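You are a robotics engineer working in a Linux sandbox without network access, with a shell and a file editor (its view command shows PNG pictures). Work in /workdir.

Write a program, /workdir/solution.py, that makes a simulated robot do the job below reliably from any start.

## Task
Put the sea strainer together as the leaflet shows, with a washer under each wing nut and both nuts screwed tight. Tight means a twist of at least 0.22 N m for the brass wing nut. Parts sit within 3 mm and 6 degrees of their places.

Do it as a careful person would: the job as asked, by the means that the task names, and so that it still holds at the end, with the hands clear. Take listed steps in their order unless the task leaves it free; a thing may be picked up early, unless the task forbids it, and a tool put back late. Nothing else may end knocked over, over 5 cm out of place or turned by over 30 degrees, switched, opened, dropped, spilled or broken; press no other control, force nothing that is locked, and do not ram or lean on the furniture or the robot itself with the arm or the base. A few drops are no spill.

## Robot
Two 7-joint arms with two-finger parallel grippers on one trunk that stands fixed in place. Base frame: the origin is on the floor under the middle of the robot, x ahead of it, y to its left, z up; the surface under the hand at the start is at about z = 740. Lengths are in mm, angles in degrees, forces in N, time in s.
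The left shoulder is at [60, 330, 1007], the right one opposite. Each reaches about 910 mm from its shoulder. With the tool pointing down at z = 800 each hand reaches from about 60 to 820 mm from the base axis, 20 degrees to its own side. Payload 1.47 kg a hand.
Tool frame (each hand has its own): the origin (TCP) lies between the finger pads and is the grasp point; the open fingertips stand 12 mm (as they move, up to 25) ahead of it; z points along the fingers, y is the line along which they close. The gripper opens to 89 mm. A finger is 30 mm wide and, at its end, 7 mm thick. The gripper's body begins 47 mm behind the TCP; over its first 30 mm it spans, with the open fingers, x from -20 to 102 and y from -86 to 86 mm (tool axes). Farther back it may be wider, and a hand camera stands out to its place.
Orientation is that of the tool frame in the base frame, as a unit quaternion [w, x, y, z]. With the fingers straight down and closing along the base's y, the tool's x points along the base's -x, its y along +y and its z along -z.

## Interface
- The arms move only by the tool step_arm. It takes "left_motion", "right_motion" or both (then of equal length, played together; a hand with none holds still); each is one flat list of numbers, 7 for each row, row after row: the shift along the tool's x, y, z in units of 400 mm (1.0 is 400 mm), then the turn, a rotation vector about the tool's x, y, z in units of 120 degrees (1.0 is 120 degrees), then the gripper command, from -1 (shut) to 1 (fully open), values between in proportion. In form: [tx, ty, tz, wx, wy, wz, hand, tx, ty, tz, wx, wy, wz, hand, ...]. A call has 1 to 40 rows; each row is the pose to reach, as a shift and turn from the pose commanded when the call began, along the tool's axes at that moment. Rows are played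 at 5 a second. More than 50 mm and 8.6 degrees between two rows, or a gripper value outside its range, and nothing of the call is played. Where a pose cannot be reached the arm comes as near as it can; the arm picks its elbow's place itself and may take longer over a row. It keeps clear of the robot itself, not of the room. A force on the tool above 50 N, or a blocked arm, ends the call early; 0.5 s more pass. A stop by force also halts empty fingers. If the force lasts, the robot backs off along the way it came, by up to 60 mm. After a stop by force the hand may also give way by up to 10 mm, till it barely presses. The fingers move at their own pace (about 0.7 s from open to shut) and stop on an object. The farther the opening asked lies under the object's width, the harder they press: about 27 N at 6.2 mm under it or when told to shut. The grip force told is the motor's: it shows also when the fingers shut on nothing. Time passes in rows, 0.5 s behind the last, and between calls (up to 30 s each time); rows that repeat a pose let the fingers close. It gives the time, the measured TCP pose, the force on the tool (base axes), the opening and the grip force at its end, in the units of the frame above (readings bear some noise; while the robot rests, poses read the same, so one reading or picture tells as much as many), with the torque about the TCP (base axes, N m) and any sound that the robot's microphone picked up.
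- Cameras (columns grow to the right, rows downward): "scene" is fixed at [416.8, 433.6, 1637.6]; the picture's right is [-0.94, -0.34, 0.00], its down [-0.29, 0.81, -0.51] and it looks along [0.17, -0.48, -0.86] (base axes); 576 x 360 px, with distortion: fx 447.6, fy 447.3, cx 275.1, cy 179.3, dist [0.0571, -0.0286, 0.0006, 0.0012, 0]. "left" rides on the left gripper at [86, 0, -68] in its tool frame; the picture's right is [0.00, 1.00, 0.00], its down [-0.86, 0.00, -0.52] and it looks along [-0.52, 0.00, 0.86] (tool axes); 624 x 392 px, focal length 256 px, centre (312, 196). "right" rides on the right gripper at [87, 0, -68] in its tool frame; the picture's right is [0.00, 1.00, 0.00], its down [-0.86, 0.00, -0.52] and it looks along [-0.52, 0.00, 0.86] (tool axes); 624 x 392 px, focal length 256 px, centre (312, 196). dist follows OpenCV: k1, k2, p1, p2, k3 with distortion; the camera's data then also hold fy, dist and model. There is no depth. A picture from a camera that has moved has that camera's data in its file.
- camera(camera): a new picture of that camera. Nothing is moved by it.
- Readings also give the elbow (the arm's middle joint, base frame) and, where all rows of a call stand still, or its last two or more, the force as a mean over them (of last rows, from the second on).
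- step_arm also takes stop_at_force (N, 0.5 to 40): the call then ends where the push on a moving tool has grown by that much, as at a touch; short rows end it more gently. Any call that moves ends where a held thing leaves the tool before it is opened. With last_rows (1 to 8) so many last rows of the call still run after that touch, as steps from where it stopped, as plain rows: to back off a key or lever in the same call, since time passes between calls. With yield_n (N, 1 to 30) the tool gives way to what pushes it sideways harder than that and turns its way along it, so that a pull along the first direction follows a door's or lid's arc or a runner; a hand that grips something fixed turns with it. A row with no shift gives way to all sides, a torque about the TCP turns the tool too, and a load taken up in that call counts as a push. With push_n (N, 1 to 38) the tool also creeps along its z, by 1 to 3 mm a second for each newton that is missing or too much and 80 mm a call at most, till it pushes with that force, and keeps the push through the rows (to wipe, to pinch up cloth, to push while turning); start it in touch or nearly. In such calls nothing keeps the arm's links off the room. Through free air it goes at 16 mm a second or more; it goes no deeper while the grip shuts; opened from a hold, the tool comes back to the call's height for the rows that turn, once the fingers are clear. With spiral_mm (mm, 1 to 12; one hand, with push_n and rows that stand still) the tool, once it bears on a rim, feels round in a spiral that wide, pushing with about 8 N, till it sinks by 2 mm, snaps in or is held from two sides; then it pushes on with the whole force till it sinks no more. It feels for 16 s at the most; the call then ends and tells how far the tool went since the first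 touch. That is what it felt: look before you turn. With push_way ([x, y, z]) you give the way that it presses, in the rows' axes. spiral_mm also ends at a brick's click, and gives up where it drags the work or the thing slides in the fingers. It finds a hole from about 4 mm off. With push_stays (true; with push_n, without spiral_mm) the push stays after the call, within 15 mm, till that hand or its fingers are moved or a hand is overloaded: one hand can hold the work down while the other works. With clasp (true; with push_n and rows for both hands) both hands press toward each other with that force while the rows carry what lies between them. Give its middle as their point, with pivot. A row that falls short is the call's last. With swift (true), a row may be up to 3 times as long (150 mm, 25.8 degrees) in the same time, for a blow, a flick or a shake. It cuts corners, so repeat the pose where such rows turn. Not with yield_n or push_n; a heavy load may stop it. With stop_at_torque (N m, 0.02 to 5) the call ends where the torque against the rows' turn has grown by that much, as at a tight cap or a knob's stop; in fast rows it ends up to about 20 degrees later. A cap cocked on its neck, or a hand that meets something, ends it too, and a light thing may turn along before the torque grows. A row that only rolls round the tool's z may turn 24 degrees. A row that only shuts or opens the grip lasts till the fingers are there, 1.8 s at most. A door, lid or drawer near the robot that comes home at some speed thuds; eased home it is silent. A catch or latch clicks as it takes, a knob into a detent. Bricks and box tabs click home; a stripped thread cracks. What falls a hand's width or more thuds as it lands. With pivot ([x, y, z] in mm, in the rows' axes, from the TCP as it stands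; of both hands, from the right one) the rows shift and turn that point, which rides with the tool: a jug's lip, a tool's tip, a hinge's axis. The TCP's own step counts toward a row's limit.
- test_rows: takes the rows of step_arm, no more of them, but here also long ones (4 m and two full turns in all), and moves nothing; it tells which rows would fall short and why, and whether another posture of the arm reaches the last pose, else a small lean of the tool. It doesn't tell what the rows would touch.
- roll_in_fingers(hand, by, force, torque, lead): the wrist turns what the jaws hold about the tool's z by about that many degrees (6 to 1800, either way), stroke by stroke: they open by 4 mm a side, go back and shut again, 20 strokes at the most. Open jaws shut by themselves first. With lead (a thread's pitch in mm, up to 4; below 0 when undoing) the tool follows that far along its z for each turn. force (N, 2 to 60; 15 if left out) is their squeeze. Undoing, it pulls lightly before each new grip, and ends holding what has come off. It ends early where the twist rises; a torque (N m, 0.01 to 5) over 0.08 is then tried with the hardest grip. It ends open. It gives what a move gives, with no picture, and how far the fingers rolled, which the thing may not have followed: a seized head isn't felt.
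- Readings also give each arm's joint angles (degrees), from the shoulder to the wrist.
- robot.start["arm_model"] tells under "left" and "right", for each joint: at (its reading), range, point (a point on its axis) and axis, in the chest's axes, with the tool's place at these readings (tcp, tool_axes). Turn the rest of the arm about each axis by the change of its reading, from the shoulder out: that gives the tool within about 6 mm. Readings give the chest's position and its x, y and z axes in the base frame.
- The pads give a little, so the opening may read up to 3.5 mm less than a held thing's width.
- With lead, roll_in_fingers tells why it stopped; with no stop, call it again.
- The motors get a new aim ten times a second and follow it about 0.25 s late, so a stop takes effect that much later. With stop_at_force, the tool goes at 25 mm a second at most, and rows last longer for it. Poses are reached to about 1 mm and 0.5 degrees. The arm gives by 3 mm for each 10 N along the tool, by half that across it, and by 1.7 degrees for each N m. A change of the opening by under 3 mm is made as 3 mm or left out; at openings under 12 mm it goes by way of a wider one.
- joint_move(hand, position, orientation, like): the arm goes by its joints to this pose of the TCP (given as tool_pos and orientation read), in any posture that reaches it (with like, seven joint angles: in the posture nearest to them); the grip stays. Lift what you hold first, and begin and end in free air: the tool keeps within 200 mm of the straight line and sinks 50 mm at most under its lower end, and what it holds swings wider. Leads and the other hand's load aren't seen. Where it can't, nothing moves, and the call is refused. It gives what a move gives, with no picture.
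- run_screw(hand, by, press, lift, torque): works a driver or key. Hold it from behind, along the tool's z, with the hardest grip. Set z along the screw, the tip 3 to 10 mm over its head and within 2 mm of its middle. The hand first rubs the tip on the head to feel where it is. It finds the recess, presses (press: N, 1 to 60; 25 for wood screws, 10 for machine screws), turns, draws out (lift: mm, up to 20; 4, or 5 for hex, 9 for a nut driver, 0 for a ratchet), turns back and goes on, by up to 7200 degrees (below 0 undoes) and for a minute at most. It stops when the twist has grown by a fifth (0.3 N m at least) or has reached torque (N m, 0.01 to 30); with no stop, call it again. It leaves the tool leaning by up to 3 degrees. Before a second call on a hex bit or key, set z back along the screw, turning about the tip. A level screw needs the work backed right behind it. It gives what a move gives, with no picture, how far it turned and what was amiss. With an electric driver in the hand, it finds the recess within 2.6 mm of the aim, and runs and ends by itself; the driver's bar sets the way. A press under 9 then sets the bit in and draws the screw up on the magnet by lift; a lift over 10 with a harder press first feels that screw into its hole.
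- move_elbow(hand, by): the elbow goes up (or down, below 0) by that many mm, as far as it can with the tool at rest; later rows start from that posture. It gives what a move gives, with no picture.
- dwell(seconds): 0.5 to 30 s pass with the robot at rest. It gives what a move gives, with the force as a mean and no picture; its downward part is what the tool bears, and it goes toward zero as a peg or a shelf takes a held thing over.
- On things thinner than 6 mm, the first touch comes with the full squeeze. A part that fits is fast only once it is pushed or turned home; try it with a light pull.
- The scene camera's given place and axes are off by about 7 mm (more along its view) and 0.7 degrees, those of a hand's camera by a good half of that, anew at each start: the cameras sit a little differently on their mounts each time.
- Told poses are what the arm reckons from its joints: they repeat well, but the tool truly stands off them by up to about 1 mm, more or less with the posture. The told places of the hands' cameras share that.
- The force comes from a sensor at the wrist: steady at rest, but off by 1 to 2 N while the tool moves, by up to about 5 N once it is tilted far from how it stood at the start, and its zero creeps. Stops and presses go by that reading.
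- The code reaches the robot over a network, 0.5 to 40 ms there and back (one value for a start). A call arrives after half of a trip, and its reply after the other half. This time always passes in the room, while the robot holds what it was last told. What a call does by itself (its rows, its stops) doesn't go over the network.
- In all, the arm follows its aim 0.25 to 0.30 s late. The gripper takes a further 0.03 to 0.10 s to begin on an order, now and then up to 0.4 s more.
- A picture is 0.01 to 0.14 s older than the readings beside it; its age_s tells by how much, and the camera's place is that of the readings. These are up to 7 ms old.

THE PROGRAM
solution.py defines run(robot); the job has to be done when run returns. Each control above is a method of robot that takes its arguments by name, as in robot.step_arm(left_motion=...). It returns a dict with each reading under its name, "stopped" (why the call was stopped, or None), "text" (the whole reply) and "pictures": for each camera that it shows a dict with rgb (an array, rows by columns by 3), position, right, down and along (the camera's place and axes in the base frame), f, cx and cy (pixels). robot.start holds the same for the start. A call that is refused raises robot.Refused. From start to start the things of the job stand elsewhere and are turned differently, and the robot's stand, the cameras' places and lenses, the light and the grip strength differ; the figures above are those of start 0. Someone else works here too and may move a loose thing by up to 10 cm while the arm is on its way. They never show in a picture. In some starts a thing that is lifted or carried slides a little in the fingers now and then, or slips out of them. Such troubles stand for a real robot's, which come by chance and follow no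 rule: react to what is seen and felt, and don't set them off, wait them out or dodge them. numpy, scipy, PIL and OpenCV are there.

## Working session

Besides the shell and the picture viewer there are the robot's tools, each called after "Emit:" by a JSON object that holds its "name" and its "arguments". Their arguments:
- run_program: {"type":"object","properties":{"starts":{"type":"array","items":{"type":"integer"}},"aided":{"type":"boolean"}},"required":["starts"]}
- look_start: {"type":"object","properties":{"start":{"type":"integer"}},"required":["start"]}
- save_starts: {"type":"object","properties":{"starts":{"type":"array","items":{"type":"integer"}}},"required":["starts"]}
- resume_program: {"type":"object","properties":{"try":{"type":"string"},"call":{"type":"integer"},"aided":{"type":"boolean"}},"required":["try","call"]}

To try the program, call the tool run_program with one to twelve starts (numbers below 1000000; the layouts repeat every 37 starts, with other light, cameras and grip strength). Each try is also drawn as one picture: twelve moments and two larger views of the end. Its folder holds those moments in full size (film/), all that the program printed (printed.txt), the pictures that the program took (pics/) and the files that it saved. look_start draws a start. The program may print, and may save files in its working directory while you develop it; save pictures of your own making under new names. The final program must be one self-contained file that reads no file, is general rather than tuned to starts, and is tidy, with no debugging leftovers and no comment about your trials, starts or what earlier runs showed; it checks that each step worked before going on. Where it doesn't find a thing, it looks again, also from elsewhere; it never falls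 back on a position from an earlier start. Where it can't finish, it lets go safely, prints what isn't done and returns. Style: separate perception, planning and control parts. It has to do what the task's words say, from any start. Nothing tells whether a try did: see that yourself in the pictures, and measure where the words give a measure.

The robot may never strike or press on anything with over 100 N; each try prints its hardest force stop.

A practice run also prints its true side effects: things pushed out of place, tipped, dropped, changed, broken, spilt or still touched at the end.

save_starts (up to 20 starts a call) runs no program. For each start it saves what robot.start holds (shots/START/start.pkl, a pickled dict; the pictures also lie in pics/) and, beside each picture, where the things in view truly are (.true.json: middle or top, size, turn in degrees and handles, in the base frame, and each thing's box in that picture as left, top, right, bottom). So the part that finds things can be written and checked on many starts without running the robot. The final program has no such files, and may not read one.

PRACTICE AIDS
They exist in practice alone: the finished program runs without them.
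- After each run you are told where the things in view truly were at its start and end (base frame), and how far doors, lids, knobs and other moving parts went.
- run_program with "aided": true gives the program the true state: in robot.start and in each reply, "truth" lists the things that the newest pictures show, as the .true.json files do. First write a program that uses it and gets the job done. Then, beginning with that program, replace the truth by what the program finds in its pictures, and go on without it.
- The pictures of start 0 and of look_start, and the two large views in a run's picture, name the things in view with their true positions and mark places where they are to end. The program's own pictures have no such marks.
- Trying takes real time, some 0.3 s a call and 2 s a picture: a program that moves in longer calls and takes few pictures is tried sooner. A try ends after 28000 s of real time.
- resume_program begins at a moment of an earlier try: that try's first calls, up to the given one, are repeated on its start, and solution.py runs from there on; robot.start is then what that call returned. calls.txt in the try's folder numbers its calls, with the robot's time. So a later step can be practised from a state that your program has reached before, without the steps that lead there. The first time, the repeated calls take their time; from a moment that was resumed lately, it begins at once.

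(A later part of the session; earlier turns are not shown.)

View /workdir/v/m.png

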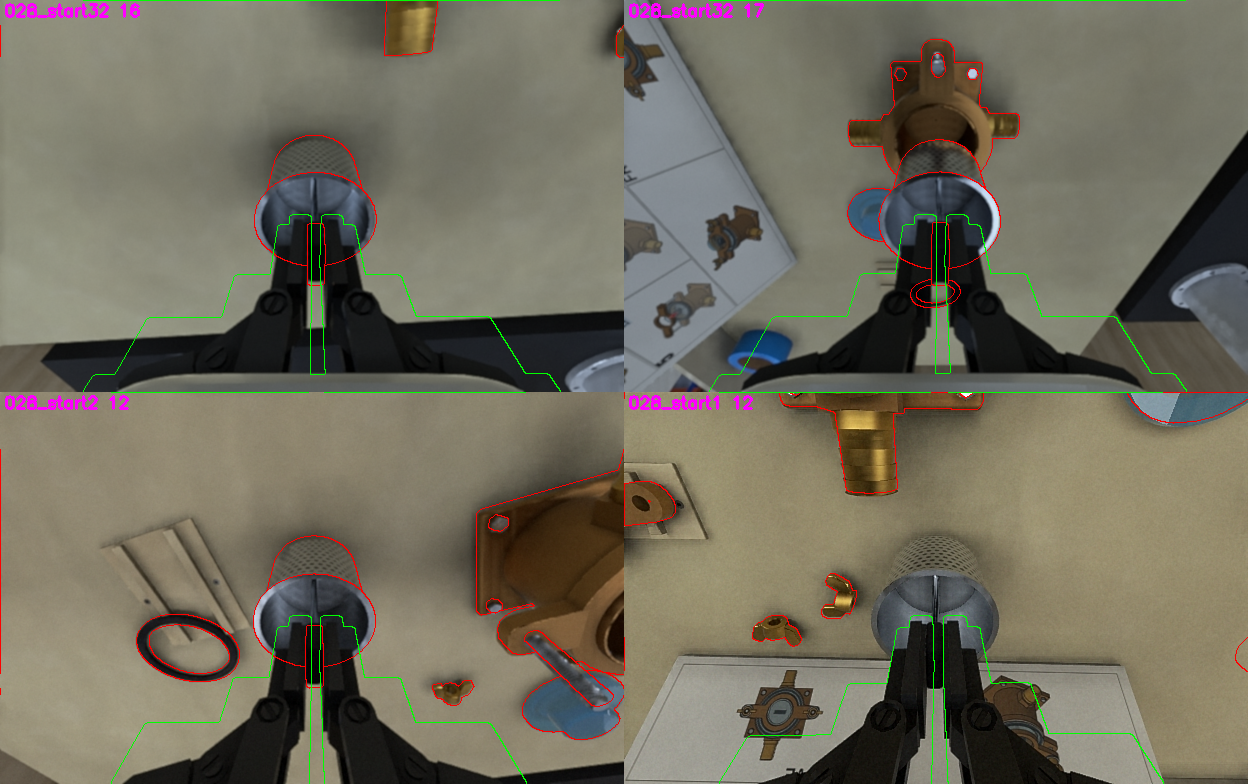

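```bash
cd /workdir; ls; wc -l src/*.py; cat src/p0_base.py
```

```text
build.py
crop.py
dev
mont.py
pics
runs
shots
solution.py
src
start0
v
  202 src/p0_base.py
  376 src/p1_see.py
  229 src/p2_world.py
  447 src/p3_plan.py
  211 src/p4_ctl.py
  518 src/p5_job.py
 1983 total
"""Assemble the sea strainer: basket, seal, lid, yoke, two washers and two wing nuts.

Perception fits models of the parts to the pictures, planning picks a hand, a grip and a free way,
control plays the moves, and the job runs the leaflet's steps and checks each of them.
Lengths are in mm, angles in degrees; a pose is a 4 x 4 matrix in the base frame.
"""
import functools
import itertools
from collections import namedtuple
from dataclasses import dataclass, replace

import cv2
import numpy as np
from scipy.spatial.transform import Rotation

# ======================================================================================
# Geometry
# ======================================================================================

HANDS = ("left", "right")
TABLE_Z = 740.0
UP = np.array([0.0, 0.0, 1.0])


def pose(rotation=np.eye(3), position=(0, 0, 0)):
    matrix = np.eye(4)
    matrix[:3, :3], matrix[:3, 3] = rotation, position
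    return matrix


def shift(x=0.0, y=0.0, z=0.0):
    return pose(position=(x, y, z))


def turn(x=0.0, y=0.0, z=0.0):
    """The turn by a rotation vector."""
    return pose(cv2.Rodrigues(np.radians([x, y, z]))[0])


def turn_about(point, vector):
    return shift(*point) @ turn(*vector) @ shift(*-np.asarray(point))


def inverse(matrix):
    return pose(matrix[:3, :3].T, -matrix[:3, :3].T @ matrix[:3, 3])


def apply(matrix, points):
    return np.asarray(points) @ matrix[:3, :3].T + matrix[:3, 3]


def rotation_vector(matrix):
    return Rotation.from_matrix(matrix[:3, :3]).as_rotvec(degrees=True)


def norm(vector):
    return np.linalg.norm(vector, axis=-1)


def unit(vector):
    return vector / (norm(vector)[..., None] + 1e-12)


def bearing(vector):
    return float(np.degrees(np.arctan2(vector[1], vector[0])))


def tilt(matrix):
    """The angle between a pose's z axis and the upright."""
    return float(np.degrees(np.arccos(np.clip(matrix[2, 2], -1, 1))))


def wrap(angle, period=360.0):
    return (angle + period / 2) % period - period / 2


def swing(source, target):
    """The rotation vector of the shortest turn from one direction to another."""
    axis = np.cross(source, target)
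    return unit(axis) * np.degrees(np.arctan2(norm(axis), np.dot(source, target)))


def ramp(value, low, high):
    return np.clip((value - low) / (high - low), 0, 1)


# ======================================================================================
# Models of the parts and of the gripper
# ======================================================================================

BRONZE, BRASS, STEEL, BLACK, BLUE, MESH = range(1, 7)

STUD_Y, STUD_TOP, LIP_TOP = 68.0, 117.0, 84.0
THREAD_PITCH = 1.25


class Shape:
    """A rigid thing as a union of convex solids, each given by its corners and its material."""

    def __init__(self, solids):
        self.points = np.vstack([corners for corners, _ in solids])
        self.materials = np.array([material for _, material in solids])
        self.counts = np.array([len(corners) for corners, _ in solids])
        self.starts = np.cumsum(self.counts) - self.counts
        self.middle = (self.points.min(0) + self.points.max(0)) / 2
        self.radius = norm(self.points - self.middle).max()


def circle(radius, sides=32, centre=(0, 0)):
    """A polygon that keeps as close to the circle as it can."""
    angles = np.linspace(0, 2 * np.pi, sides, endpoint=False)
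    radius = radius * 3 / (1 + 2 * np.cos(np.pi / sides))
    return radius * np.c_[np.cos(angles), np.sin(angles)] + centre


def rectangle(width, length, corner=0.5):
    rim = circle(corner, 16)
    return rim + np.sign(rim + 1e-9) * (width / 2 - corner, length / 2 - corner)


def prism(outline, low, high, material, layers=1, place=np.eye(4), top=None):
    top = outline if top is None else top
    rims = [np.c_[outline + (top - outline) * t, np.full(len(outline), low + (high - low) * t)]
            for t in np.linspace(0, 1, layers + 1)]
    return [(apply(place, np.vstack(pair)), material) for pair in zip(rims, rims[1:])]


def ring(outer, inner, low, high, material, sides=32, centre=(0, 0)):
    a, b = circle(outer, sides, centre), circle(inner, sides, centre)
    return [prism(np.array([a[i - 1], a[i], b[i], b[i - 1]]), low, high, material)[0] for i in range(sides)]


def box(x, y, z):
    return [(np.array(list(itertools.product(x, y, z)), float), BLACK)]


def body_shape():
    solids = prism(rectangle(90.5, 110.5, 2.5), 0, 6, BRONZE) + prism(circle(39.7), 6, 70, BRONZE, 6)
    solids += ring(48, 35, 70, 79.3, BRONZE) + ring(37, 35, 80, LIP_TOP, BRONZE, 24)
    for side, height in ((1, 49.0), (-1, 29.0)):
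        outlet = shift(z=height) @ turn(y=90 * side)
        solids += prism(circle(11.6, 16), 51, 82, BRONZE, place=outlet)
        solids += prism(circle(16.4, 6), 36, 51, BRONZE, place=outlet)
        solids += prism(rectangle(24.4, 44, 10) + (0, side * 58), 69.8, 78.8, BRONZE)
        solids += prism(circle(3.9, 12, (0, side * STUD_Y)), 79, STUD_TOP, STEEL, 10)
        for x in (-36, 36):
            solids += prism(circle(4.5, 6, (x, side * 46)), 6, 12, STEEL)
    return Shape(solids)


def yoke_shape():
    solids = ring(35, 26, 0, 8, BRONZE)
    for side in (1, -1):
        solids += ring(12, 4.8, 0, 8, BRONZE, 16, (0, side * STUD_Y))
        for x, y in (((-12, 12), (29, 63.2)), ((-12, -4.8), (60, STUD_Y)), ((4.8, 12), (60, STUD_Y))):
            solids.append((box(x, np.array(y) * side, (0, 8))[0][0], BRONZE))
    return Shape(solids)


def nut_shape():
    wing = np.array([(7.2, 1.6), (15.7, 6.1), (18.3, 14.3), (19.1, 17.3), (18.1, 20.3), (14.1, 21.6), (11, 20.5), (7, 9.9)])
    solids = ring(8.9, 3.8, 0, 11.3, BRASS, 14)
    for side in (1, -1):
        solids += prism(wing * (side, 1), -2.3, 2.3, BRASS, place=turn(x=90))
    return Shape(solids)


SHAPES = {
    "body": body_shape(),
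    "basket": Shape(prism(circle(29.8), 0, 54, MESH, 5) + prism(circle(33.2), 54.5, 56, STEEL)
                    + prism(rectangle(7.6, 23.6, 1.5), 67.3, 85.3, BLACK, 2)),
    "seal": Shape(ring(45.8, 37.8, 0, 3.6, BLACK, 36)),
    "lid": Shape(prism(circle(32), 0, 7, BLUE) + prism(circle(45.8, 40), 7, 13, BLUE)
                 + prism(circle(25), 13, 34.8, BLUE, 3, top=circle(22.7))),
    "yoke": yoke_shape(),
    "washer": Shape(ring(11.9, 4.7, 0, 1.6, STEEL, 18)),
    "nut": nut_shape(),
}

# The height of each part's foot over the body's foot, once it is in its place.
SEAT_HEIGHT = {"basket": 14.0, "seal": 80.0, "lid": 77.0, "yoke": 91.0, "washer": 99.0, "nut": 101.0}


def tip_reach(gap):
    """How far the fingertips stand ahead of the TCP at an opening."""
    return -29.7 + 55 * np.sqrt(1 - ((gap / 2 - 9) / 55) ** 2)


def finger_boxes(gap):
    """Boxes (x, y and z ranges in the tool frame) round the two fingers and their links."""
    tip, half, boxes = tip_reach(gap), gap / 2, []
    for side in (1, -1):
        boxes.append(((-15, 15), (side * half, side * (half + 7)), (tip - 8, tip)))
        boxes.append(((-15, 15), (side * half, side * (half + 12)), (tip - 38, tip - 8)))
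        boxes.append(((-17, 17), (side * half, side * (half + 24)), (tip - 54, tip - 38)))
        boxes.append(((-17, 17), (side * min(half, 10), side * (half + 46)), (-80, tip - 54)))
    return boxes


PALM_BOXES = [((-24, 24), (-50, 50), (-75, -47)), ((-38, 38), (-50, 50), (-170, -75)),
              ((70, 107), (-18, 18), (-97, -58)), ((36, 80), (-10, 10), (-125, -85)),
              ((-57, -33), (-18, 18), (-117, -74))]
```

```bash
cd /workdir; cat src/p1_see.py
```

```text
# ======================================================================================
# Perception: pictures, and models fitted to them
# ======================================================================================

BENCH = ((250.0, 1050.0), (-650.0, 650.0))
HIDDEN = 255

Match = namedtuple("Match", "points pixels normals weights seen support fill ground")
Fit = namedtuple("Fit", "pose score seen ground", defaults=(0.0, 0.0, 0.0))


def on_bench(points):
    (near, far), (right, left) = BENCH
    return (points[..., 0] > near) & (points[..., 0] < far) & (points[..., 1] > right) & (points[..., 1] < left)


def grow(mask, radius):
    disc = cv2.getStructuringElement(cv2.MORPH_ELLIPSE, (2 * radius + 1,) * 2)
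    return cv2.dilate(mask.view(np.uint8) if mask.dtype == bool else mask, disc).astype(mask.dtype)


def sample(image, pixels):
    return cv2.remap(image, pixels.astype(np.float32), None, cv2.INTER_LINEAR, borderMode=cv2.BORDER_REPLICATE)


def look_up(image, pixels, outside):
    column, row = np.round(pixels[..., 0]).astype(int), np.round(pixels[..., 1]).astype(int)
    inside = (column >= 0) & (column < image.shape[1]) & (row >= 0) & (row < image.shape[0])
    return np.where(inside, image[row * inside, column * inside], outside)


def fill_hull(image, pixels, value):
    corners = np.round(np.clip(pixels, -1e4, 1e4) * 16).astype(np.int32)
    cv2.fillConvexPoly(image, cv2.convexHull(corners), value, shift=4)


class Camera:
    """What is learnt about a hand's camera: how it truly sits, and how it sees the bench top."""

    def __init__(self):
        self.correction = np.eye(4)
        self.calibrated = False
        self.table_colour = None


class View:
    """One picture, with a map for each material of how much each pixel looks like it."""

    def __init__(self, picture, camera, tool, gap):
        self.camera, self.tool = camera, tool
        self.rgb = picture["rgb"].astype(np.float32)
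        self.size = np.array(self.rgb.shape[1::-1])
        self.focal, self.centre = picture["f"], np.array([picture["cx"], picture["cy"]]) - 0.5
        axes = Rotation.from_matrix(np.array([picture["right"], picture["down"], picture["along"]]).T)
        self.told = pose(axes.as_matrix(), picture["position"])
        self.fingers = self._finger_mask(gap)
        self._classify()

    @property
    def place(self):
        return self.told @ self.camera.correction

    def project(self, points, place=None):
        local = apply(inverse(self.place if place is None else place), points)
        return local[..., :2] / np.maximum(local[..., 2:], 5.0) * self.focal + self.centre

    def scale(self, point):
        """Pixels to a millimetre at a point."""
        return self.focal / max(apply(inverse(self.place), point)[2], 5.0)

    def meet_level(self, pixels, height):
        """Where the rays through pixels come down to a height."""
        place = self.place
        rays = (pixels - self.centre) / self.focal @ place[:3, :2].T + place[:3, 2]
        return place[:3, 3] + rays * ((height - place[2, 3]) / np.minimum(rays[..., 2], -1e-3))[..., None]

    def _finger_mask(self, gap):
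        mask = np.zeros(self.rgb.shape[:2], np.uint8)
        for ranges in finger_boxes(gap) + PALM_BOXES[:1]:
            fill_hull(mask, self.project(apply(self.tool, list(itertools.product(*ranges)))), 1)
        return grow(mask > 0, 3 if self.camera.calibrated else 11)

    def _classify(self):
        red, green, blue = cv2.split(np.log(cv2.GaussianBlur(self.rgb, (0, 0), 0.8) + 8))
        colour = cv2.merge([red - green, blue - green, green])
        colour -= self._table_colours(colour)
        warmth = 0.45 * colour[..., 0] - 0.89 * colour[..., 1]
        blueness = -colour[..., 0] - 0.45 * colour[..., 1]
        darkness = -colour[..., 2]
        warm = ramp(warmth, 0.06, 0.2)
        blue = ramp(blueness, 0.04, 0.14) * ramp(-warmth, 0.05, 0.15) * (1 - ramp(blueness, 0.5, 0.65))
        steel = ramp(-warmth, 0.025, 0.1) * (1 - ramp(blueness, 0.1, 0.2))
        self.likeness = {BRONZE: warm, BRASS: warm, BLUE: blue, STEEL: steel,
                         BLACK: ramp(darkness, 0.3, 0.8) * (1 - warm),
                         MESH: np.maximum(ramp(darkness, 0.2, 0.45) * (1 - warm) * (1 - blue), steel)}
        self.table = (np.hypot(warmth, blueness) < 0.08) & (darkness < 0.8)
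        self.pale = (warmth < -0.08) & (darkness < 0.9)

    def _table_colours(self, colour):
        """The colour that the bare bench top would have at each pixel."""
        coarse = colour[2::4, 2::4]
        pixels = np.dstack(np.meshgrid(np.arange(2, self.size[0], 4), np.arange(2, self.size[1], 4)))
        usable = on_bench(self.meet_level(pixels, TABLE_Z)) & ~self.fingers[2::4, 2::4] & (coarse[..., 2] > 3.8)
        tint = self.camera.table_colour
        if tint is None:
            counts = np.histogram2d(*coarse[usable][:, :2].T, 50, [(-0.5, 0.5)] * 2)[0]
            counts = cv2.GaussianBlur(counts, (0, 0), 0.8)
            peaks = np.argwhere((counts == grow(counts, 2)) & (counts > 0.3 * counts.max())) * 0.02 - 0.49
            tint = max(peaks, key=lambda peak: peak[0] - 2 * peak[1])
        for radius in (0.1, 0.06, 0.05):
            near = usable & (norm(coarse[..., :2] - tint) < radius)
            if near.sum() > 300:
                tint = np.median(coarse[near][:, :2], axis=0)
        self.camera.table_colour = tint
        level = np.median(coarse[near][:, 2]) if near.any() else np.median(coarse[..., 2])
        weight = (near & (coarse[..., 2] > level - 0.35)).astype(np.float32)
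        total = cv2.GaussianBlur(coarse * weight[..., None], (0, 0), 7) + 0.01 * np.float32([*tint, level])
        local = total / (cv2.GaussianBlur(weight, (0, 0), 7)[..., None] + 0.01)
        return cv2.resize(local, tuple(self.size), interpolation=cv2.INTER_LINEAR)


def paint(view, models, corner=(0, 0), size=None, zoom=1.0):
    """Draws (kind, pose) models as the view would see them: 8 * (index + 1) + material at each pixel."""
    size = view.size if size is None else size
    solids = []
    for index, (kind, place) in enumerate(models):
        shape = SHAPES[kind]
        points = apply(place, shape.points)
        pixels = (view.project(points) - corner) * zoom
        shown = ((np.maximum.reduceat(pixels, shape.starts) > 0).all(1)
                 & (np.minimum.reduceat(pixels, shape.starts) < size).all(1))
        heights = np.add.reduceat(points[:, 2], shape.starts) / shape.counts
        solids += [(heights[i], 8 * (index + 1) + int(shape.materials[i]), pixels[start:start + shape.counts[i]])
                   for i, start in zip(np.flatnonzero(shown), shape.starts[shown])]
    image = np.zeros((size[1], size[0]), np.uint8)
    for _, label, pixels in sorted(solids, key=lambda solid: solid[0]):
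        fill_hull(image, pixels, label)
    return image


def outline(view, kind, place):
    """Points round each solid's outline: in the model's frame, in the picture, their normals and materials."""
    shape = SHAPES[kind]
    pixels = view.project(apply(place, shape.points)).clip(-2000, 2000).astype(np.float32)
    hulls = [start + cv2.convexHull(pixels[start:start + count], returnPoints=False)[:, 0]
             for start, count in zip(shape.starts, shape.counts)]
    first, second = np.concatenate(hulls), np.concatenate([np.roll(hull, -1) for hull in hulls])
    materials = np.repeat(shape.materials, [len(hull) for hull in hulls])
    lengths = norm(pixels[second] - pixels[first])
    ends = np.cumsum(lengths)
    marks = np.arange(0.5, ends[-1], np.clip(np.ptp(pixels, axis=0).max() / 50, 1.0, 3.0))
    side = np.searchsorted(ends, marks)
    share = ((ends[side] - marks) / lengths[side])[:, None]
    points = shape.points[first[side]] * share + shape.points[second[side]] * (1 - share)
    along = unit(pixels[second] - pixels[first])[side]
    return points, view.project(apply(place, points)), np.c_[along[:, 1], -along[:, 0]], materials[side]


def find_edges(view, pixels, normals, materials, reach):
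    """For each outline point, the offset to the likeliest edge within reach, and that edge's strength."""
    offsets = np.arange(-reach - 2.5, reach + 2.6, 0.5)
    lines = pixels[:, None] + normals[:, None] * offsets[:, None]
    across = np.c_[-normals[:, 1], normals[:, 0]][:, None]
    colours = sum(sample(view.rgb, lines + across * side) for side in (-0.8, 0, 0.8)) / 3
    step = colours[:, 6:-2] - colours[:, 2:-6]
    contrast = norm(step) + 2.5 * norm(step - step.mean(2, keepdims=True))
    contrast *= 100 / (colours[:, 4:-4].mean((1, 2))[:, None] + 25)
    likeness = np.zeros(lines.shape[:2], np.float32)
    for material in np.unique(materials):
        likeness[materials == material] = sample(view.likeness[material], lines[materials == material])
    strength = contrast * (0.15 + 0.85 * ramp(likeness[:, :-8] - likeness[:, 8:], -0.05, 0.35))
    offsets = offsets[4:-4]
    before, at, after = contrast[:, :-2], contrast[:, 1:-1], contrast[:, 2:]
    strength = strength[:, 1:-1] * (at >= before) * (at >= after)
    best = np.argmax(np.sqrt(strength) * np.exp(-0.5 * (offsets[1:-1] / reach) ** 2), axis=1)
    before, at, after, strength = (values[np.arange(len(best)), best] for values in (before, at, after, strength))
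    return offsets[best + 1] + 0.25 * np.clip((before - after) / (before - 2 * at + after - 1e-6), -1, 1), strength


def match(view, kind, place, others, reach):
    """Pairs the visible outline of a model with edges in the picture; None where too little of it shows."""
    if (apply(inverse(view.place), place[:3, 3])[2]) < 30:
        return None
    points, pixels, normals, materials = outline(view, kind, place)
    corner, far = np.maximum(pixels.min(0) - 5, 0), np.minimum(pixels.max(0) + 5, view.size - 1)
    if (far - corner < 8).any():
        return None
    zoom = np.clip(330 / (far - corner).max(), 1.5, 4.0)
    size = np.ceil((far - corner) * zoom).astype(int)
    labels = paint(view, [(kind, place)] + others, corner, size, zoom)
    to_view = np.array([[1 / zoom, 0, corner[0]], [0, 1 / zoom, corner[1]]])

    def window(image):
        return cv2.warpAffine(image, to_view, tuple(size), flags=cv2.WARP_INVERSE_MAP | cv2.INTER_LINEAR)

    labels[window(view.fingers.view(np.uint8)) > 0] = HIDDEN
    inner, outer, beyond = (look_up(labels, (pixels + normals * offset - corner) * zoom, HIDDEN)
                            for offset in (-0.7, 1.0, 2.0))
    clear = (inner == 8 + materials) & (pixels > 3).all(1) & (pixels < view.size - 4).all(1)
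    for label in (outer, beyond):
        clear &= (label != HIDDEN) & (label % 8 != materials)
    if clear.sum() < 12:
        return None
    areas = {material: labels == 8 + material for material in np.unique(materials)}
    area = sum(mask.sum() for mask in areas.values())
    fill = sum(window(view.likeness[material])[mask].sum() for material, mask in areas.items()) / area
    low = pixels.min(0)
    whole = paint(view, [(kind, place)], low, np.full(2, 100), 98 / np.ptp(pixels, axis=0).max())
    seen = area / zoom ** 2 / (np.count_nonzero(whole) * (np.ptp(pixels, axis=0).max() / 98) ** 2)
    around = look_up(view.table, (pixels + 4 * normals)[clear & (beyond == 0)], False)
    points, pixels, normals = points[clear], pixels[clear], normals[clear]
    offsets, strength = find_edges(view, pixels, normals, materials[clear], reach)
    weights = ramp(strength, 4, 25)
    tolerance = 0.7 + 0.45 * view.scale(place[:3, 3])
    support = np.mean(ramp(strength, 4, 12) * np.exp(-0.5 * (offsets / tolerance) ** 2))
    return Match(points, pixels + normals * offsets[:, None], normals, weights, min(seen, 1.0), support, fill,
                 around.mean() if len(around) else 1.0)


def misses(view, found, place, camera_place=None):
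    return ((view.project(apply(place, found.points), camera_place) - found.pixels) * found.normals).sum(1)


def robust_step(residuals, values, spreads, weights, width):
    """One linearised step of a robust least-squares fit whose values are expected near zero."""
    base = residuals(values)
    slopes = np.array([(residuals(values + 0.01 * axis) - base) / 0.01 for axis in np.eye(len(values))]).T
    prior, change = 2.0 / np.asarray(spreads, float) ** 2, np.zeros(len(values))
    for _ in range(5):
        left = base + slopes @ change
        trust = weights / (1 + (left / width) ** 2)
        change -= np.linalg.solve(slopes.T @ (slopes * trust[:, None]) + np.diag(prior),
                                  slopes.T @ (trust * left) + prior * (values + change))
    return values + change


def score_of(found):
    return found.support * ramp(found.fill, 0.15, 0.6)


def fit(views, kind, guess, spreads, others, reach=5.0, axes=np.eye(4)):
    """Fits a model's pose to views; spreads tell how far it may shift and turn along the given axes."""
    frame = pose(axes[:3, :3], apply(guess, SHAPES[kind].middle))
    local = inverse(frame) @ guess

    def placed(values):
        return frame @ shift(*values[:3]) @ turn(*values[3:]) @ local

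    values = np.zeros(6)
    for width in np.geomspace(max(reach, 2.0), 2.0, 2 + int(np.sqrt(3 * reach))):
        pairs = [(view, match(view, kind, placed(values), others, width)) for view in views]
        pairs = [(view, found) for view, found in pairs if found]
        if not pairs:
            return Fit(guess)
        values = robust_step(lambda trial: np.concatenate([misses(view, found, placed(trial)) for view, found in pairs]),
                             values, spreads, np.concatenate([found.weights for _, found in pairs]), width / 2.5)
    finals = [found for found in (match(view, kind, placed(values), others, 2.5) for view in views) if found]
    if not finals:
        return Fit(guess)
    seen = [found.seen for found in finals]
    score = np.average([score_of(found) for found in finals], weights=seen)
    return Fit(placed(values), score, max(seen), max(found.ground for found in finals))


def calibrate(views, body, others):
    """Finds how a camera truly sits on its hand, from views of the body; returns the body's pose."""
    camera = views[0].camera
    body = pose(body[:3, :3], (*body[:2, 3], TABLE_Z))

    def placed(values):
        return shift(*values[6:9]) @ body @ turn(z=values[9]), shift(*values[:3]) @ turn(*values[3:6])

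    starts = [fit([view], "body", body, (8, 8, 4, 1, 1, 3), others, 12.0) for view in views]
    pairs = [(view, match(view, "body", start.pose, others, 2.0)) for view, start in zip(views, starts)]
    values = np.zeros(10)
    for width in (6.0, 3.0, 2.0, 2.0):
        pairs = [(view, found) for view, found in pairs if found and found.support > 0.3]
        if len(pairs) < 2:
            return None

        def residuals(trial):
            place, correction = placed(trial)
            return np.concatenate([misses(view, found, place, view.told @ correction) for view, found in pairs])

        values = robust_step(residuals, values, (1.5, 1.5, 1.5, 0.2, 0.2, 0.2, 10, 10, 0.15, 5),
                             np.concatenate([found.weights for _, found in pairs]), width / 2.5)
        place, camera.correction = placed(values)
        pairs = [(view, match(view, "body", place, others, 3.0)) for view, _ in pairs]
    camera.calibrated = True
    return place


def lying(kind, attitude):
    """The pose of a part at rest on the level z = 0 in an attitude, with its middle over the origin."""
    points = apply(attitude, SHAPES[kind].points)
    return shift(*-apply(attitude, SHAPES[kind].middle)[:2], -points[:, 2].min()) @ attitude


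def resting_poses(kind, attitudes, period):
    return [turn(z=yaw) @ lying(kind, attitude) for attitude in attitudes for yaw in np.arange(0, period, 12.0)]


RESTING = {
    "body": resting_poses("body", [turn()], 360),
    "yoke": resting_poses("yoke", [turn()], 180),
    "lid": resting_poses("lid", [turn(), turn(x=180)], 1) + resting_poses("lid", [turn(x=132)], 360),
    "basket": resting_poses("basket", [turn()], 180) + resting_poses("basket", [turn(x=87), turn(x=87) @ turn(z=90)], 360),
    "seal": resting_poses("seal", [turn()], 1),
    "nut": resting_poses("nut", [turn(x=tip) @ turn(z=roll) for tip, roll in
                                 ((90, 0), (90, 21), (90, -21), (121, 0))], 360)
    + resting_poses("nut", [turn()], 180),
    "washer": resting_poses("washer", [turn()], 1),
}
MAIN_MATERIAL = {"body": BRONZE, "yoke": BRONZE, "lid": BLUE, "basket": MESH, "seal": BLACK, "nut": BRASS,
                 "washer": STEEL}
LOOSE_SPREADS = {"body": (10, 10, 2, 0.3, 0.3, 10), "yoke": (10, 10, 4, 4, 4, 10), "lid": (10, 10, 2, 2, 2, 0.01),
                 "basket": (10, 10, 1, 1, 1, 25), "seal": (10, 10, 4, 4, 4, 0.01), "nut": (6, 6, 1, 5, 5, 10),
                 "washer": (6, 6, 2, 1.5, 1.5, 0.01)}


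def patches(view, kind, covered, height):
    """The places of patches of a part's colour and about its size that no known thing accounts for."""
    radius = SHAPES[kind].radius
    mask = (view.likeness[MAIN_MATERIAL[kind]] > 0.5) & ~covered
    if kind == "basket":
        mask = (view.likeness[STEEL] > 0.8) & ~covered
    count, _, stats, _ = cv2.connectedComponentsWithStats(grow(mask, 1).view(np.uint8))
    for left, top, width, depth, area in stats[1:]:
        point = view.meet_level(np.array([left + width / 2, top + depth / 2]), height)
        span = 2 * radius * view.scale(point)
        if on_bench(point) and span > 11 and 0.35 * span < max(width, depth) < 2.2 * span and area > 0.05 * span ** 2:
            yield point


def accounted_for(view, models):
    return view.fingers | grow(paint(view, models) > 0, 2 if view.camera.calibrated else 5)


def best_resting_poses(view, kind, covered, point, level):
    """The resting poses near a point whose silhouettes cover the most of the part's colour."""
    shape = SHAPES[kind]
    zoom = 20 / (shape.radius * view.scale(point))
    corner = view.project(point) - 48 / zoom
    evidence = np.where(covered, 0, 2 * view.likeness[MAIN_MATERIAL[kind]] - 1).astype(np.float32)
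    evidence = cv2.warpAffine(evidence, np.array([[zoom, 0, -corner[0] * zoom], [0, zoom, -corner[1] * zoom]]), (97, 97))
    ranked = []
    for resting in RESTING[kind]:
        place = shift(*point[:2], level) @ resting
        stencil = paint(view, [(kind, place)], corner + 16 / zoom, (65, 65), zoom) > 0
        _, cover, _, at = cv2.minMaxLoc(cv2.matchTemplate(evidence, stencil.astype(np.float32), cv2.TM_CCORR))
        moved = view.meet_level(view.project(point) + (np.array(at) - 16) / zoom, point[2]) - point
        if cover > 0.1 * stencil.sum():
            ranked.append((cover, shift(*moved) @ place))
    ranked.sort(key=lambda entry: -entry[0])
    chosen = []
    for _, place in ranked:
        if all(norm(rotation_vector(inverse(place) @ other)) > 19 for other in chosen):
            chosen.append(place)
        if len(chosen) == {"nut": 5, "basket": 4}.get(kind, 2):
            break
    return chosen


def search(view, kind, others, level=TABLE_Z, wanted=lambda point: True):
    """All fits of a part that may be resting on a level in this view, the best first."""
    covered = accounted_for(view, others)
    height = level + (55.0 if kind == "basket" else apply(RESTING[kind][0], SHAPES[kind].middle)[2])
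    fits = []
    for point in filter(wanted, patches(view, kind, covered, height)):
        reach = np.clip(0.12 * SHAPES[kind].radius * view.scale(point), 3, 8)
        tries = [fit([view], kind, guess, LOOSE_SPREADS[kind], others, reach)
                 for guess in best_resting_poses(view, kind, covered, point, level)]
        fits += sorted(tries, key=lambda found: -found.score * found.seen ** 0.25)[:1]
    return sorted(fits, key=lambda found: -found.score)
```

```bash
cd /workdir; cat src/p2_world.py
```

```text
# ======================================================================================
# Perception: what is known of the bench
# ======================================================================================

LOOSE, HELD, SEATED = "loose", "held", "seated"
GRID_CORNER, GRID_SHAPE, GRID_CELL = np.array([170.0, -750.0]), (200, 300), 5.0
FOUND_SCORE, KEPT_SCORE = 0.58, 0.45


class Ground:
    """An upper bound on the height of unknown things, cut down along each ray that runs free."""

    LEVELS = (0, 12, 25, 45, 70, 100, 135, 170, 205, 240)
    TALLEST = 275.0

    def __init__(self):
        self.cells = GRID_CORNER + GRID_CELL * (np.dstack(np.indices(GRID_SHAPE)) + 0.5)
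        self.height = np.full(GRID_SHAPE, self.TALLEST, np.float32)
        self.viewed = np.zeros(GRID_SHAPE, bool)
        self.bare_looks = np.zeros(GRID_SHAPE)
        self.marked_looks = np.zeros(GRID_SHAPE)

    @property
    def smooth(self):
        """Where the top is bare and shows no edge of a rest or the like."""
        return (self.bare_looks > 0) & (self.marked_looks <= 0.2 * self.bare_looks)

    def carve(self, view, models):
        known = np.zeros(view.fingers.shape, np.uint8)
        for kind, place in models:
            fill_hull(known, view.project(apply(place, SHAPES[kind].points)), 1)
        known = grow(known > 0, 4)
        table = self._large_patches(view.table | known, 4000)
        tall = self._hulls(self._large_patches(view.pale & ~known & ~view.fingers, 1200))
        bench = np.zeros(table.shape, np.uint8)
        if table.any():
            fill_hull(bench, cv2.findNonZero((table & ~view.fingers).view(np.uint8))[:, 0], 1)
        free = ~grow(~(table | ((bench == 0) & ~grow(tall, 6))) | view.fingers, 1)
        for level in self.LEVELS:
            unsure = self.height > level
            pixels = view.project(np.c_[self.cells[unsure], np.full(unsure.sum(), TABLE_Z + level)])
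            self.height[unsure] = np.where(look_up(free, pixels, False), level, self.height[unsure])
        points = np.dstack([self.cells, np.full(GRID_SHAPE, TABLE_Z)])
        pixels = view.project(points)
        self.viewed |= look_up(~view.fingers, pixels, False)
        bare = look_up(view.table & table & ~grow(known | view.fingers, 5), pixels, False)
        bare &= norm(points - view.place[:3, 3]) < 2 * view.focal
        self.bare_looks += bare
        self.marked_looks += bare & look_up(self._marks(view), pixels, False)

    @staticmethod
    def _large_patches(mask, area):
        mask = grow(~grow(~mask, 1), 1)
        _, labels, stats, _ = cv2.connectedComponentsWithStats(mask.view(np.uint8))
        return mask & (stats[:, cv2.CC_STAT_AREA] > area)[labels]

    @staticmethod
    def _hulls(mask):
        filled = np.zeros(mask.shape, np.uint8)
        for contour in cv2.findContours(grow(mask, 2).view(np.uint8), cv2.RETR_EXTERNAL, cv2.CHAIN_APPROX_SIMPLE)[0]:
            fill_hull(filled, contour[:, 0], 1)
        return filled > 0

    @staticmethod
    def _marks(view):
        shade = np.log(view.rgb.mean(2) + 8)
        detail = abs(cv2.GaussianBlur(shade, (0, 0), 1.0) - cv2.GaussianBlur(shade, (0, 0), 2.5))
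        return grow(detail > max(0.012, 7 * np.median(detail)), 2)


class Part:
    """A loose part of the strainer; its pose is None while its place is not known."""

    def __init__(self, kind):
        self.kind, self.state = kind, LOOSE
        self.pose, self.score, self.views = None, 0.0, []
        self.last_place = None
        self.failed_grips = []
        self.stud = None

    @property
    def middle(self):
        return apply(self.pose, SHAPES[self.kind].middle)

    def put(self, place, score=1.0, views=()):
        self.pose, self.score, self.views = place, score, list(views)
        self.last_place = self.middle

    def forget(self):
        self.state, self.pose, self.views = LOOSE, None, []


class World:
    """The body, the parts and the ground, kept up to date with every view."""

    def __init__(self):
        self.cameras = {hand: Camera() for hand in HANDS}
        self.ground = Ground()
        self.body, self.body_rating = None, 0.0
        self.parts = [Part(kind) for kind in ("yoke", "lid", "basket", "seal", "nut", "nut", "washer", "washer")]
        self.ruled_out = []

    def models(self, skip=None):
        known = [(part.kind, part.pose) for part in self.parts if part.pose is not None and part is not skip]
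        return known if self.body is None else [("body", self.body)] + known

    def seat(self, kind, stud=None, body=None):
        """Where a part belongs; stud is +1 or -1 for the parts that go on a stud."""
        return (self.body if body is None else body) @ shift(0, (stud or 0) * STUD_Y, SEAT_HEIGHT[kind])

    def seated(self, kind, stud=None):
        return next((part for part in self.parts if (part.kind, part.state, part.stud) == (kind, SEATED, stud)), None)

    def by_body(self, point, within=105.0):
        return norm(point[:2] - self.body[:2, 3]) < within

    def distrust(self, part):
        """Gives up what was taken for a part, so that the search for it goes on elsewhere."""
        self.ruled_out.append((part.kind, part.middle, np.inf))
        part.forget()

    def spot_body(self, view):
        """Takes the body's pose from this view if it shows it better than any before."""
        for found in search(view, "body", []):
            if found.score * found.seen > max(self.body_rating, 0.12) and found.ground > 0.4:
                self.body, self.body_rating = found.pose, found.score * found.seen
        self.ground.carve(view, self.models())

    def body_in(self, view):
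        """The body's pose as this view shows it, which takes out the small errors of the arm's posture."""
        found = fit([view], "body", self.body, (0.8, 0.8, 0.3, 0.01, 0.01, 0.3), self.models()[1:], 4.0)
        return found.pose if found.score > 0.35 else self.body

    def update(self, view):
        for part in self.parts:
            if part.state == LOOSE and part.pose is not None:
                self._follow(part, view)
        for kind in dict.fromkeys(part.kind for part in self.parts):
            self._discover(kind, view)
        self.ground.carve(view, self.models())

    def _follow(self, part, view):
        """Refines a known part's pose, or gives the part up for lost where the view shows it is not there."""
        kind, others, middle = part.kind, self.models(part), part.middle
        here = match(view, kind, part.pose, others, 3.0)
        scale = view.scale(middle)
        if here is None or here.seen < 0.45 or scale < 0.45:
            return
        best_scale = max((earlier.scale(middle) for earlier in part.views), default=0.0)
        if scale < 0.6 * best_scale:
            if here.fill < 0.08 and here.seen > 0.8 and scale > 0.7:
                part.forget()
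            return
        level = max(apply(part.pose, SHAPES[kind].points)[:, 2].min(), TABLE_Z)
        guesses = [part.pose] + best_resting_poses(view, kind, accounted_for(view, others), middle, level)
        reach = np.clip(4 * scale, 3, 8)
        fits = sorted((fit([view], kind, guess, LOOSE_SPREADS[kind], others, reach) for guess in guesses),
                      key=lambda found: -found.score * found.seen ** 0.25)
        if fits[0].score < KEPT_SCORE:
            if here.seen > 0.65 or here.fill < 0.15:
                self.ruled_out.append((kind, middle, scale))
                part.forget()
            return
        views = sorted(part.views[-5:], key=lambda earlier: -earlier.scale(middle))[:2] + [view]
        if len(views) > 1:
            joint = max((fit(views, kind, found.pose, LOOSE_SPREADS[kind], others, 3.0) for found in fits[:3]),
                        key=lambda found: found.score)
            if fit([view], kind, joint.pose, (0.3,) * 6, others, 2.0).score > fits[0].score - 0.08:
                part.put(joint.pose, joint.score, part.views + [view])
                return
        part.put(fits[0].pose, fits[0].score, [view])

    def _discover(self, kind, view):
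        """Searches the view for parts of a kind that are missing or were only poorly seen."""
        def open_parts():
            return sorted((part for part in self.parts if part.kind == kind and part.state == LOOSE
                           and (part.pose is None or part.score < 0.7)), key=lambda part: part.pose is not None)

        def plausible(point):
            return not any(ruled == kind and norm(point[:2] - place[:2]) < 25 and view.scale(point) < 0.7 * scale
                           for ruled, place, scale in self.ruled_out)

        if not open_parts():
            return
        others = self.models()
        fits = [found for found in search(view, kind, others, wanted=plausible) if found.ground > 0.5]
        if any(part.last_place is not None for part in open_parts()):
            for level in {80.0, SEAT_HEIGHT[kind], SEAT_HEIGHT[kind] + 18}:
                fits += search(view, kind, others, TABLE_Z + level, lambda point: self.by_body(point) and plausible(point))
        taken = []
        for found in sorted(fits, key=lambda found: -found.score):
            middle = apply(found.pose, SHAPES[kind].middle)
            if (found.score < FOUND_SCORE or found.seen < 0.55 or not open_parts()
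                    or any(norm(view.project(middle) - pixel) < 12 for pixel in taken)):
                continue
            part = open_parts()[0]
            if part.pose is None or found.score > part.score + 0.15:
                part.put(found.pose, found.score, [view])
                taken.append(view.project(middle))

    def in_hand(self, part, view, grip):
        """Fits a held part, which is expected at the pose grip in the tool's frame."""
        others, spreads = self.models(part), (3.0, 0.5, 1.0, 1.0, 5.0, 3.0)
        pads = shift(z=20.0)

        def attempt(change):
            guess = view.tool @ pads @ change @ inverse(pads) @ grip
            return fit([view], part.kind, guess, spreads, others, 7.0, view.tool)

        best = attempt(np.eye(4))
        if best.score < 0.7:
            changes = [shift(x=x, z=z) for x, z in ((6, 0), (-6, 0), (0, 4), (12, 0), (-12, 0))]
            changes += [turn(y=angle) for angle in (12, -12, 28, -28)]
            if part.kind == "nut":
                changes += [turn(x=angle) for angle in (25, -25, 70, -70, 110, -110)]
            other = max(map(attempt, changes), key=lambda found: found.score)
            best = other if other.score > best.score + 0.05 else best
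        return best

    def on_seat(self, part, views, guess):
        """Fits a part that was let go on the body; returns the fit and its pose in its seat's frame."""
        body = self.body_in(views[-1])
        spreads = (2.0, 2.0, 2.0, 2.0, 2.0, 5.0)
        if part.stud:
            spreads = (0.4, 0.4, 3.0, 2.0, 2.0, 15.0)
        found = fit(views, part.kind, body @ inverse(self.body) @ guess, spreads, self.models(part), 6.0)
        return found, inverse(self.seat(part.kind, part.stud, body)) @ found.pose
```

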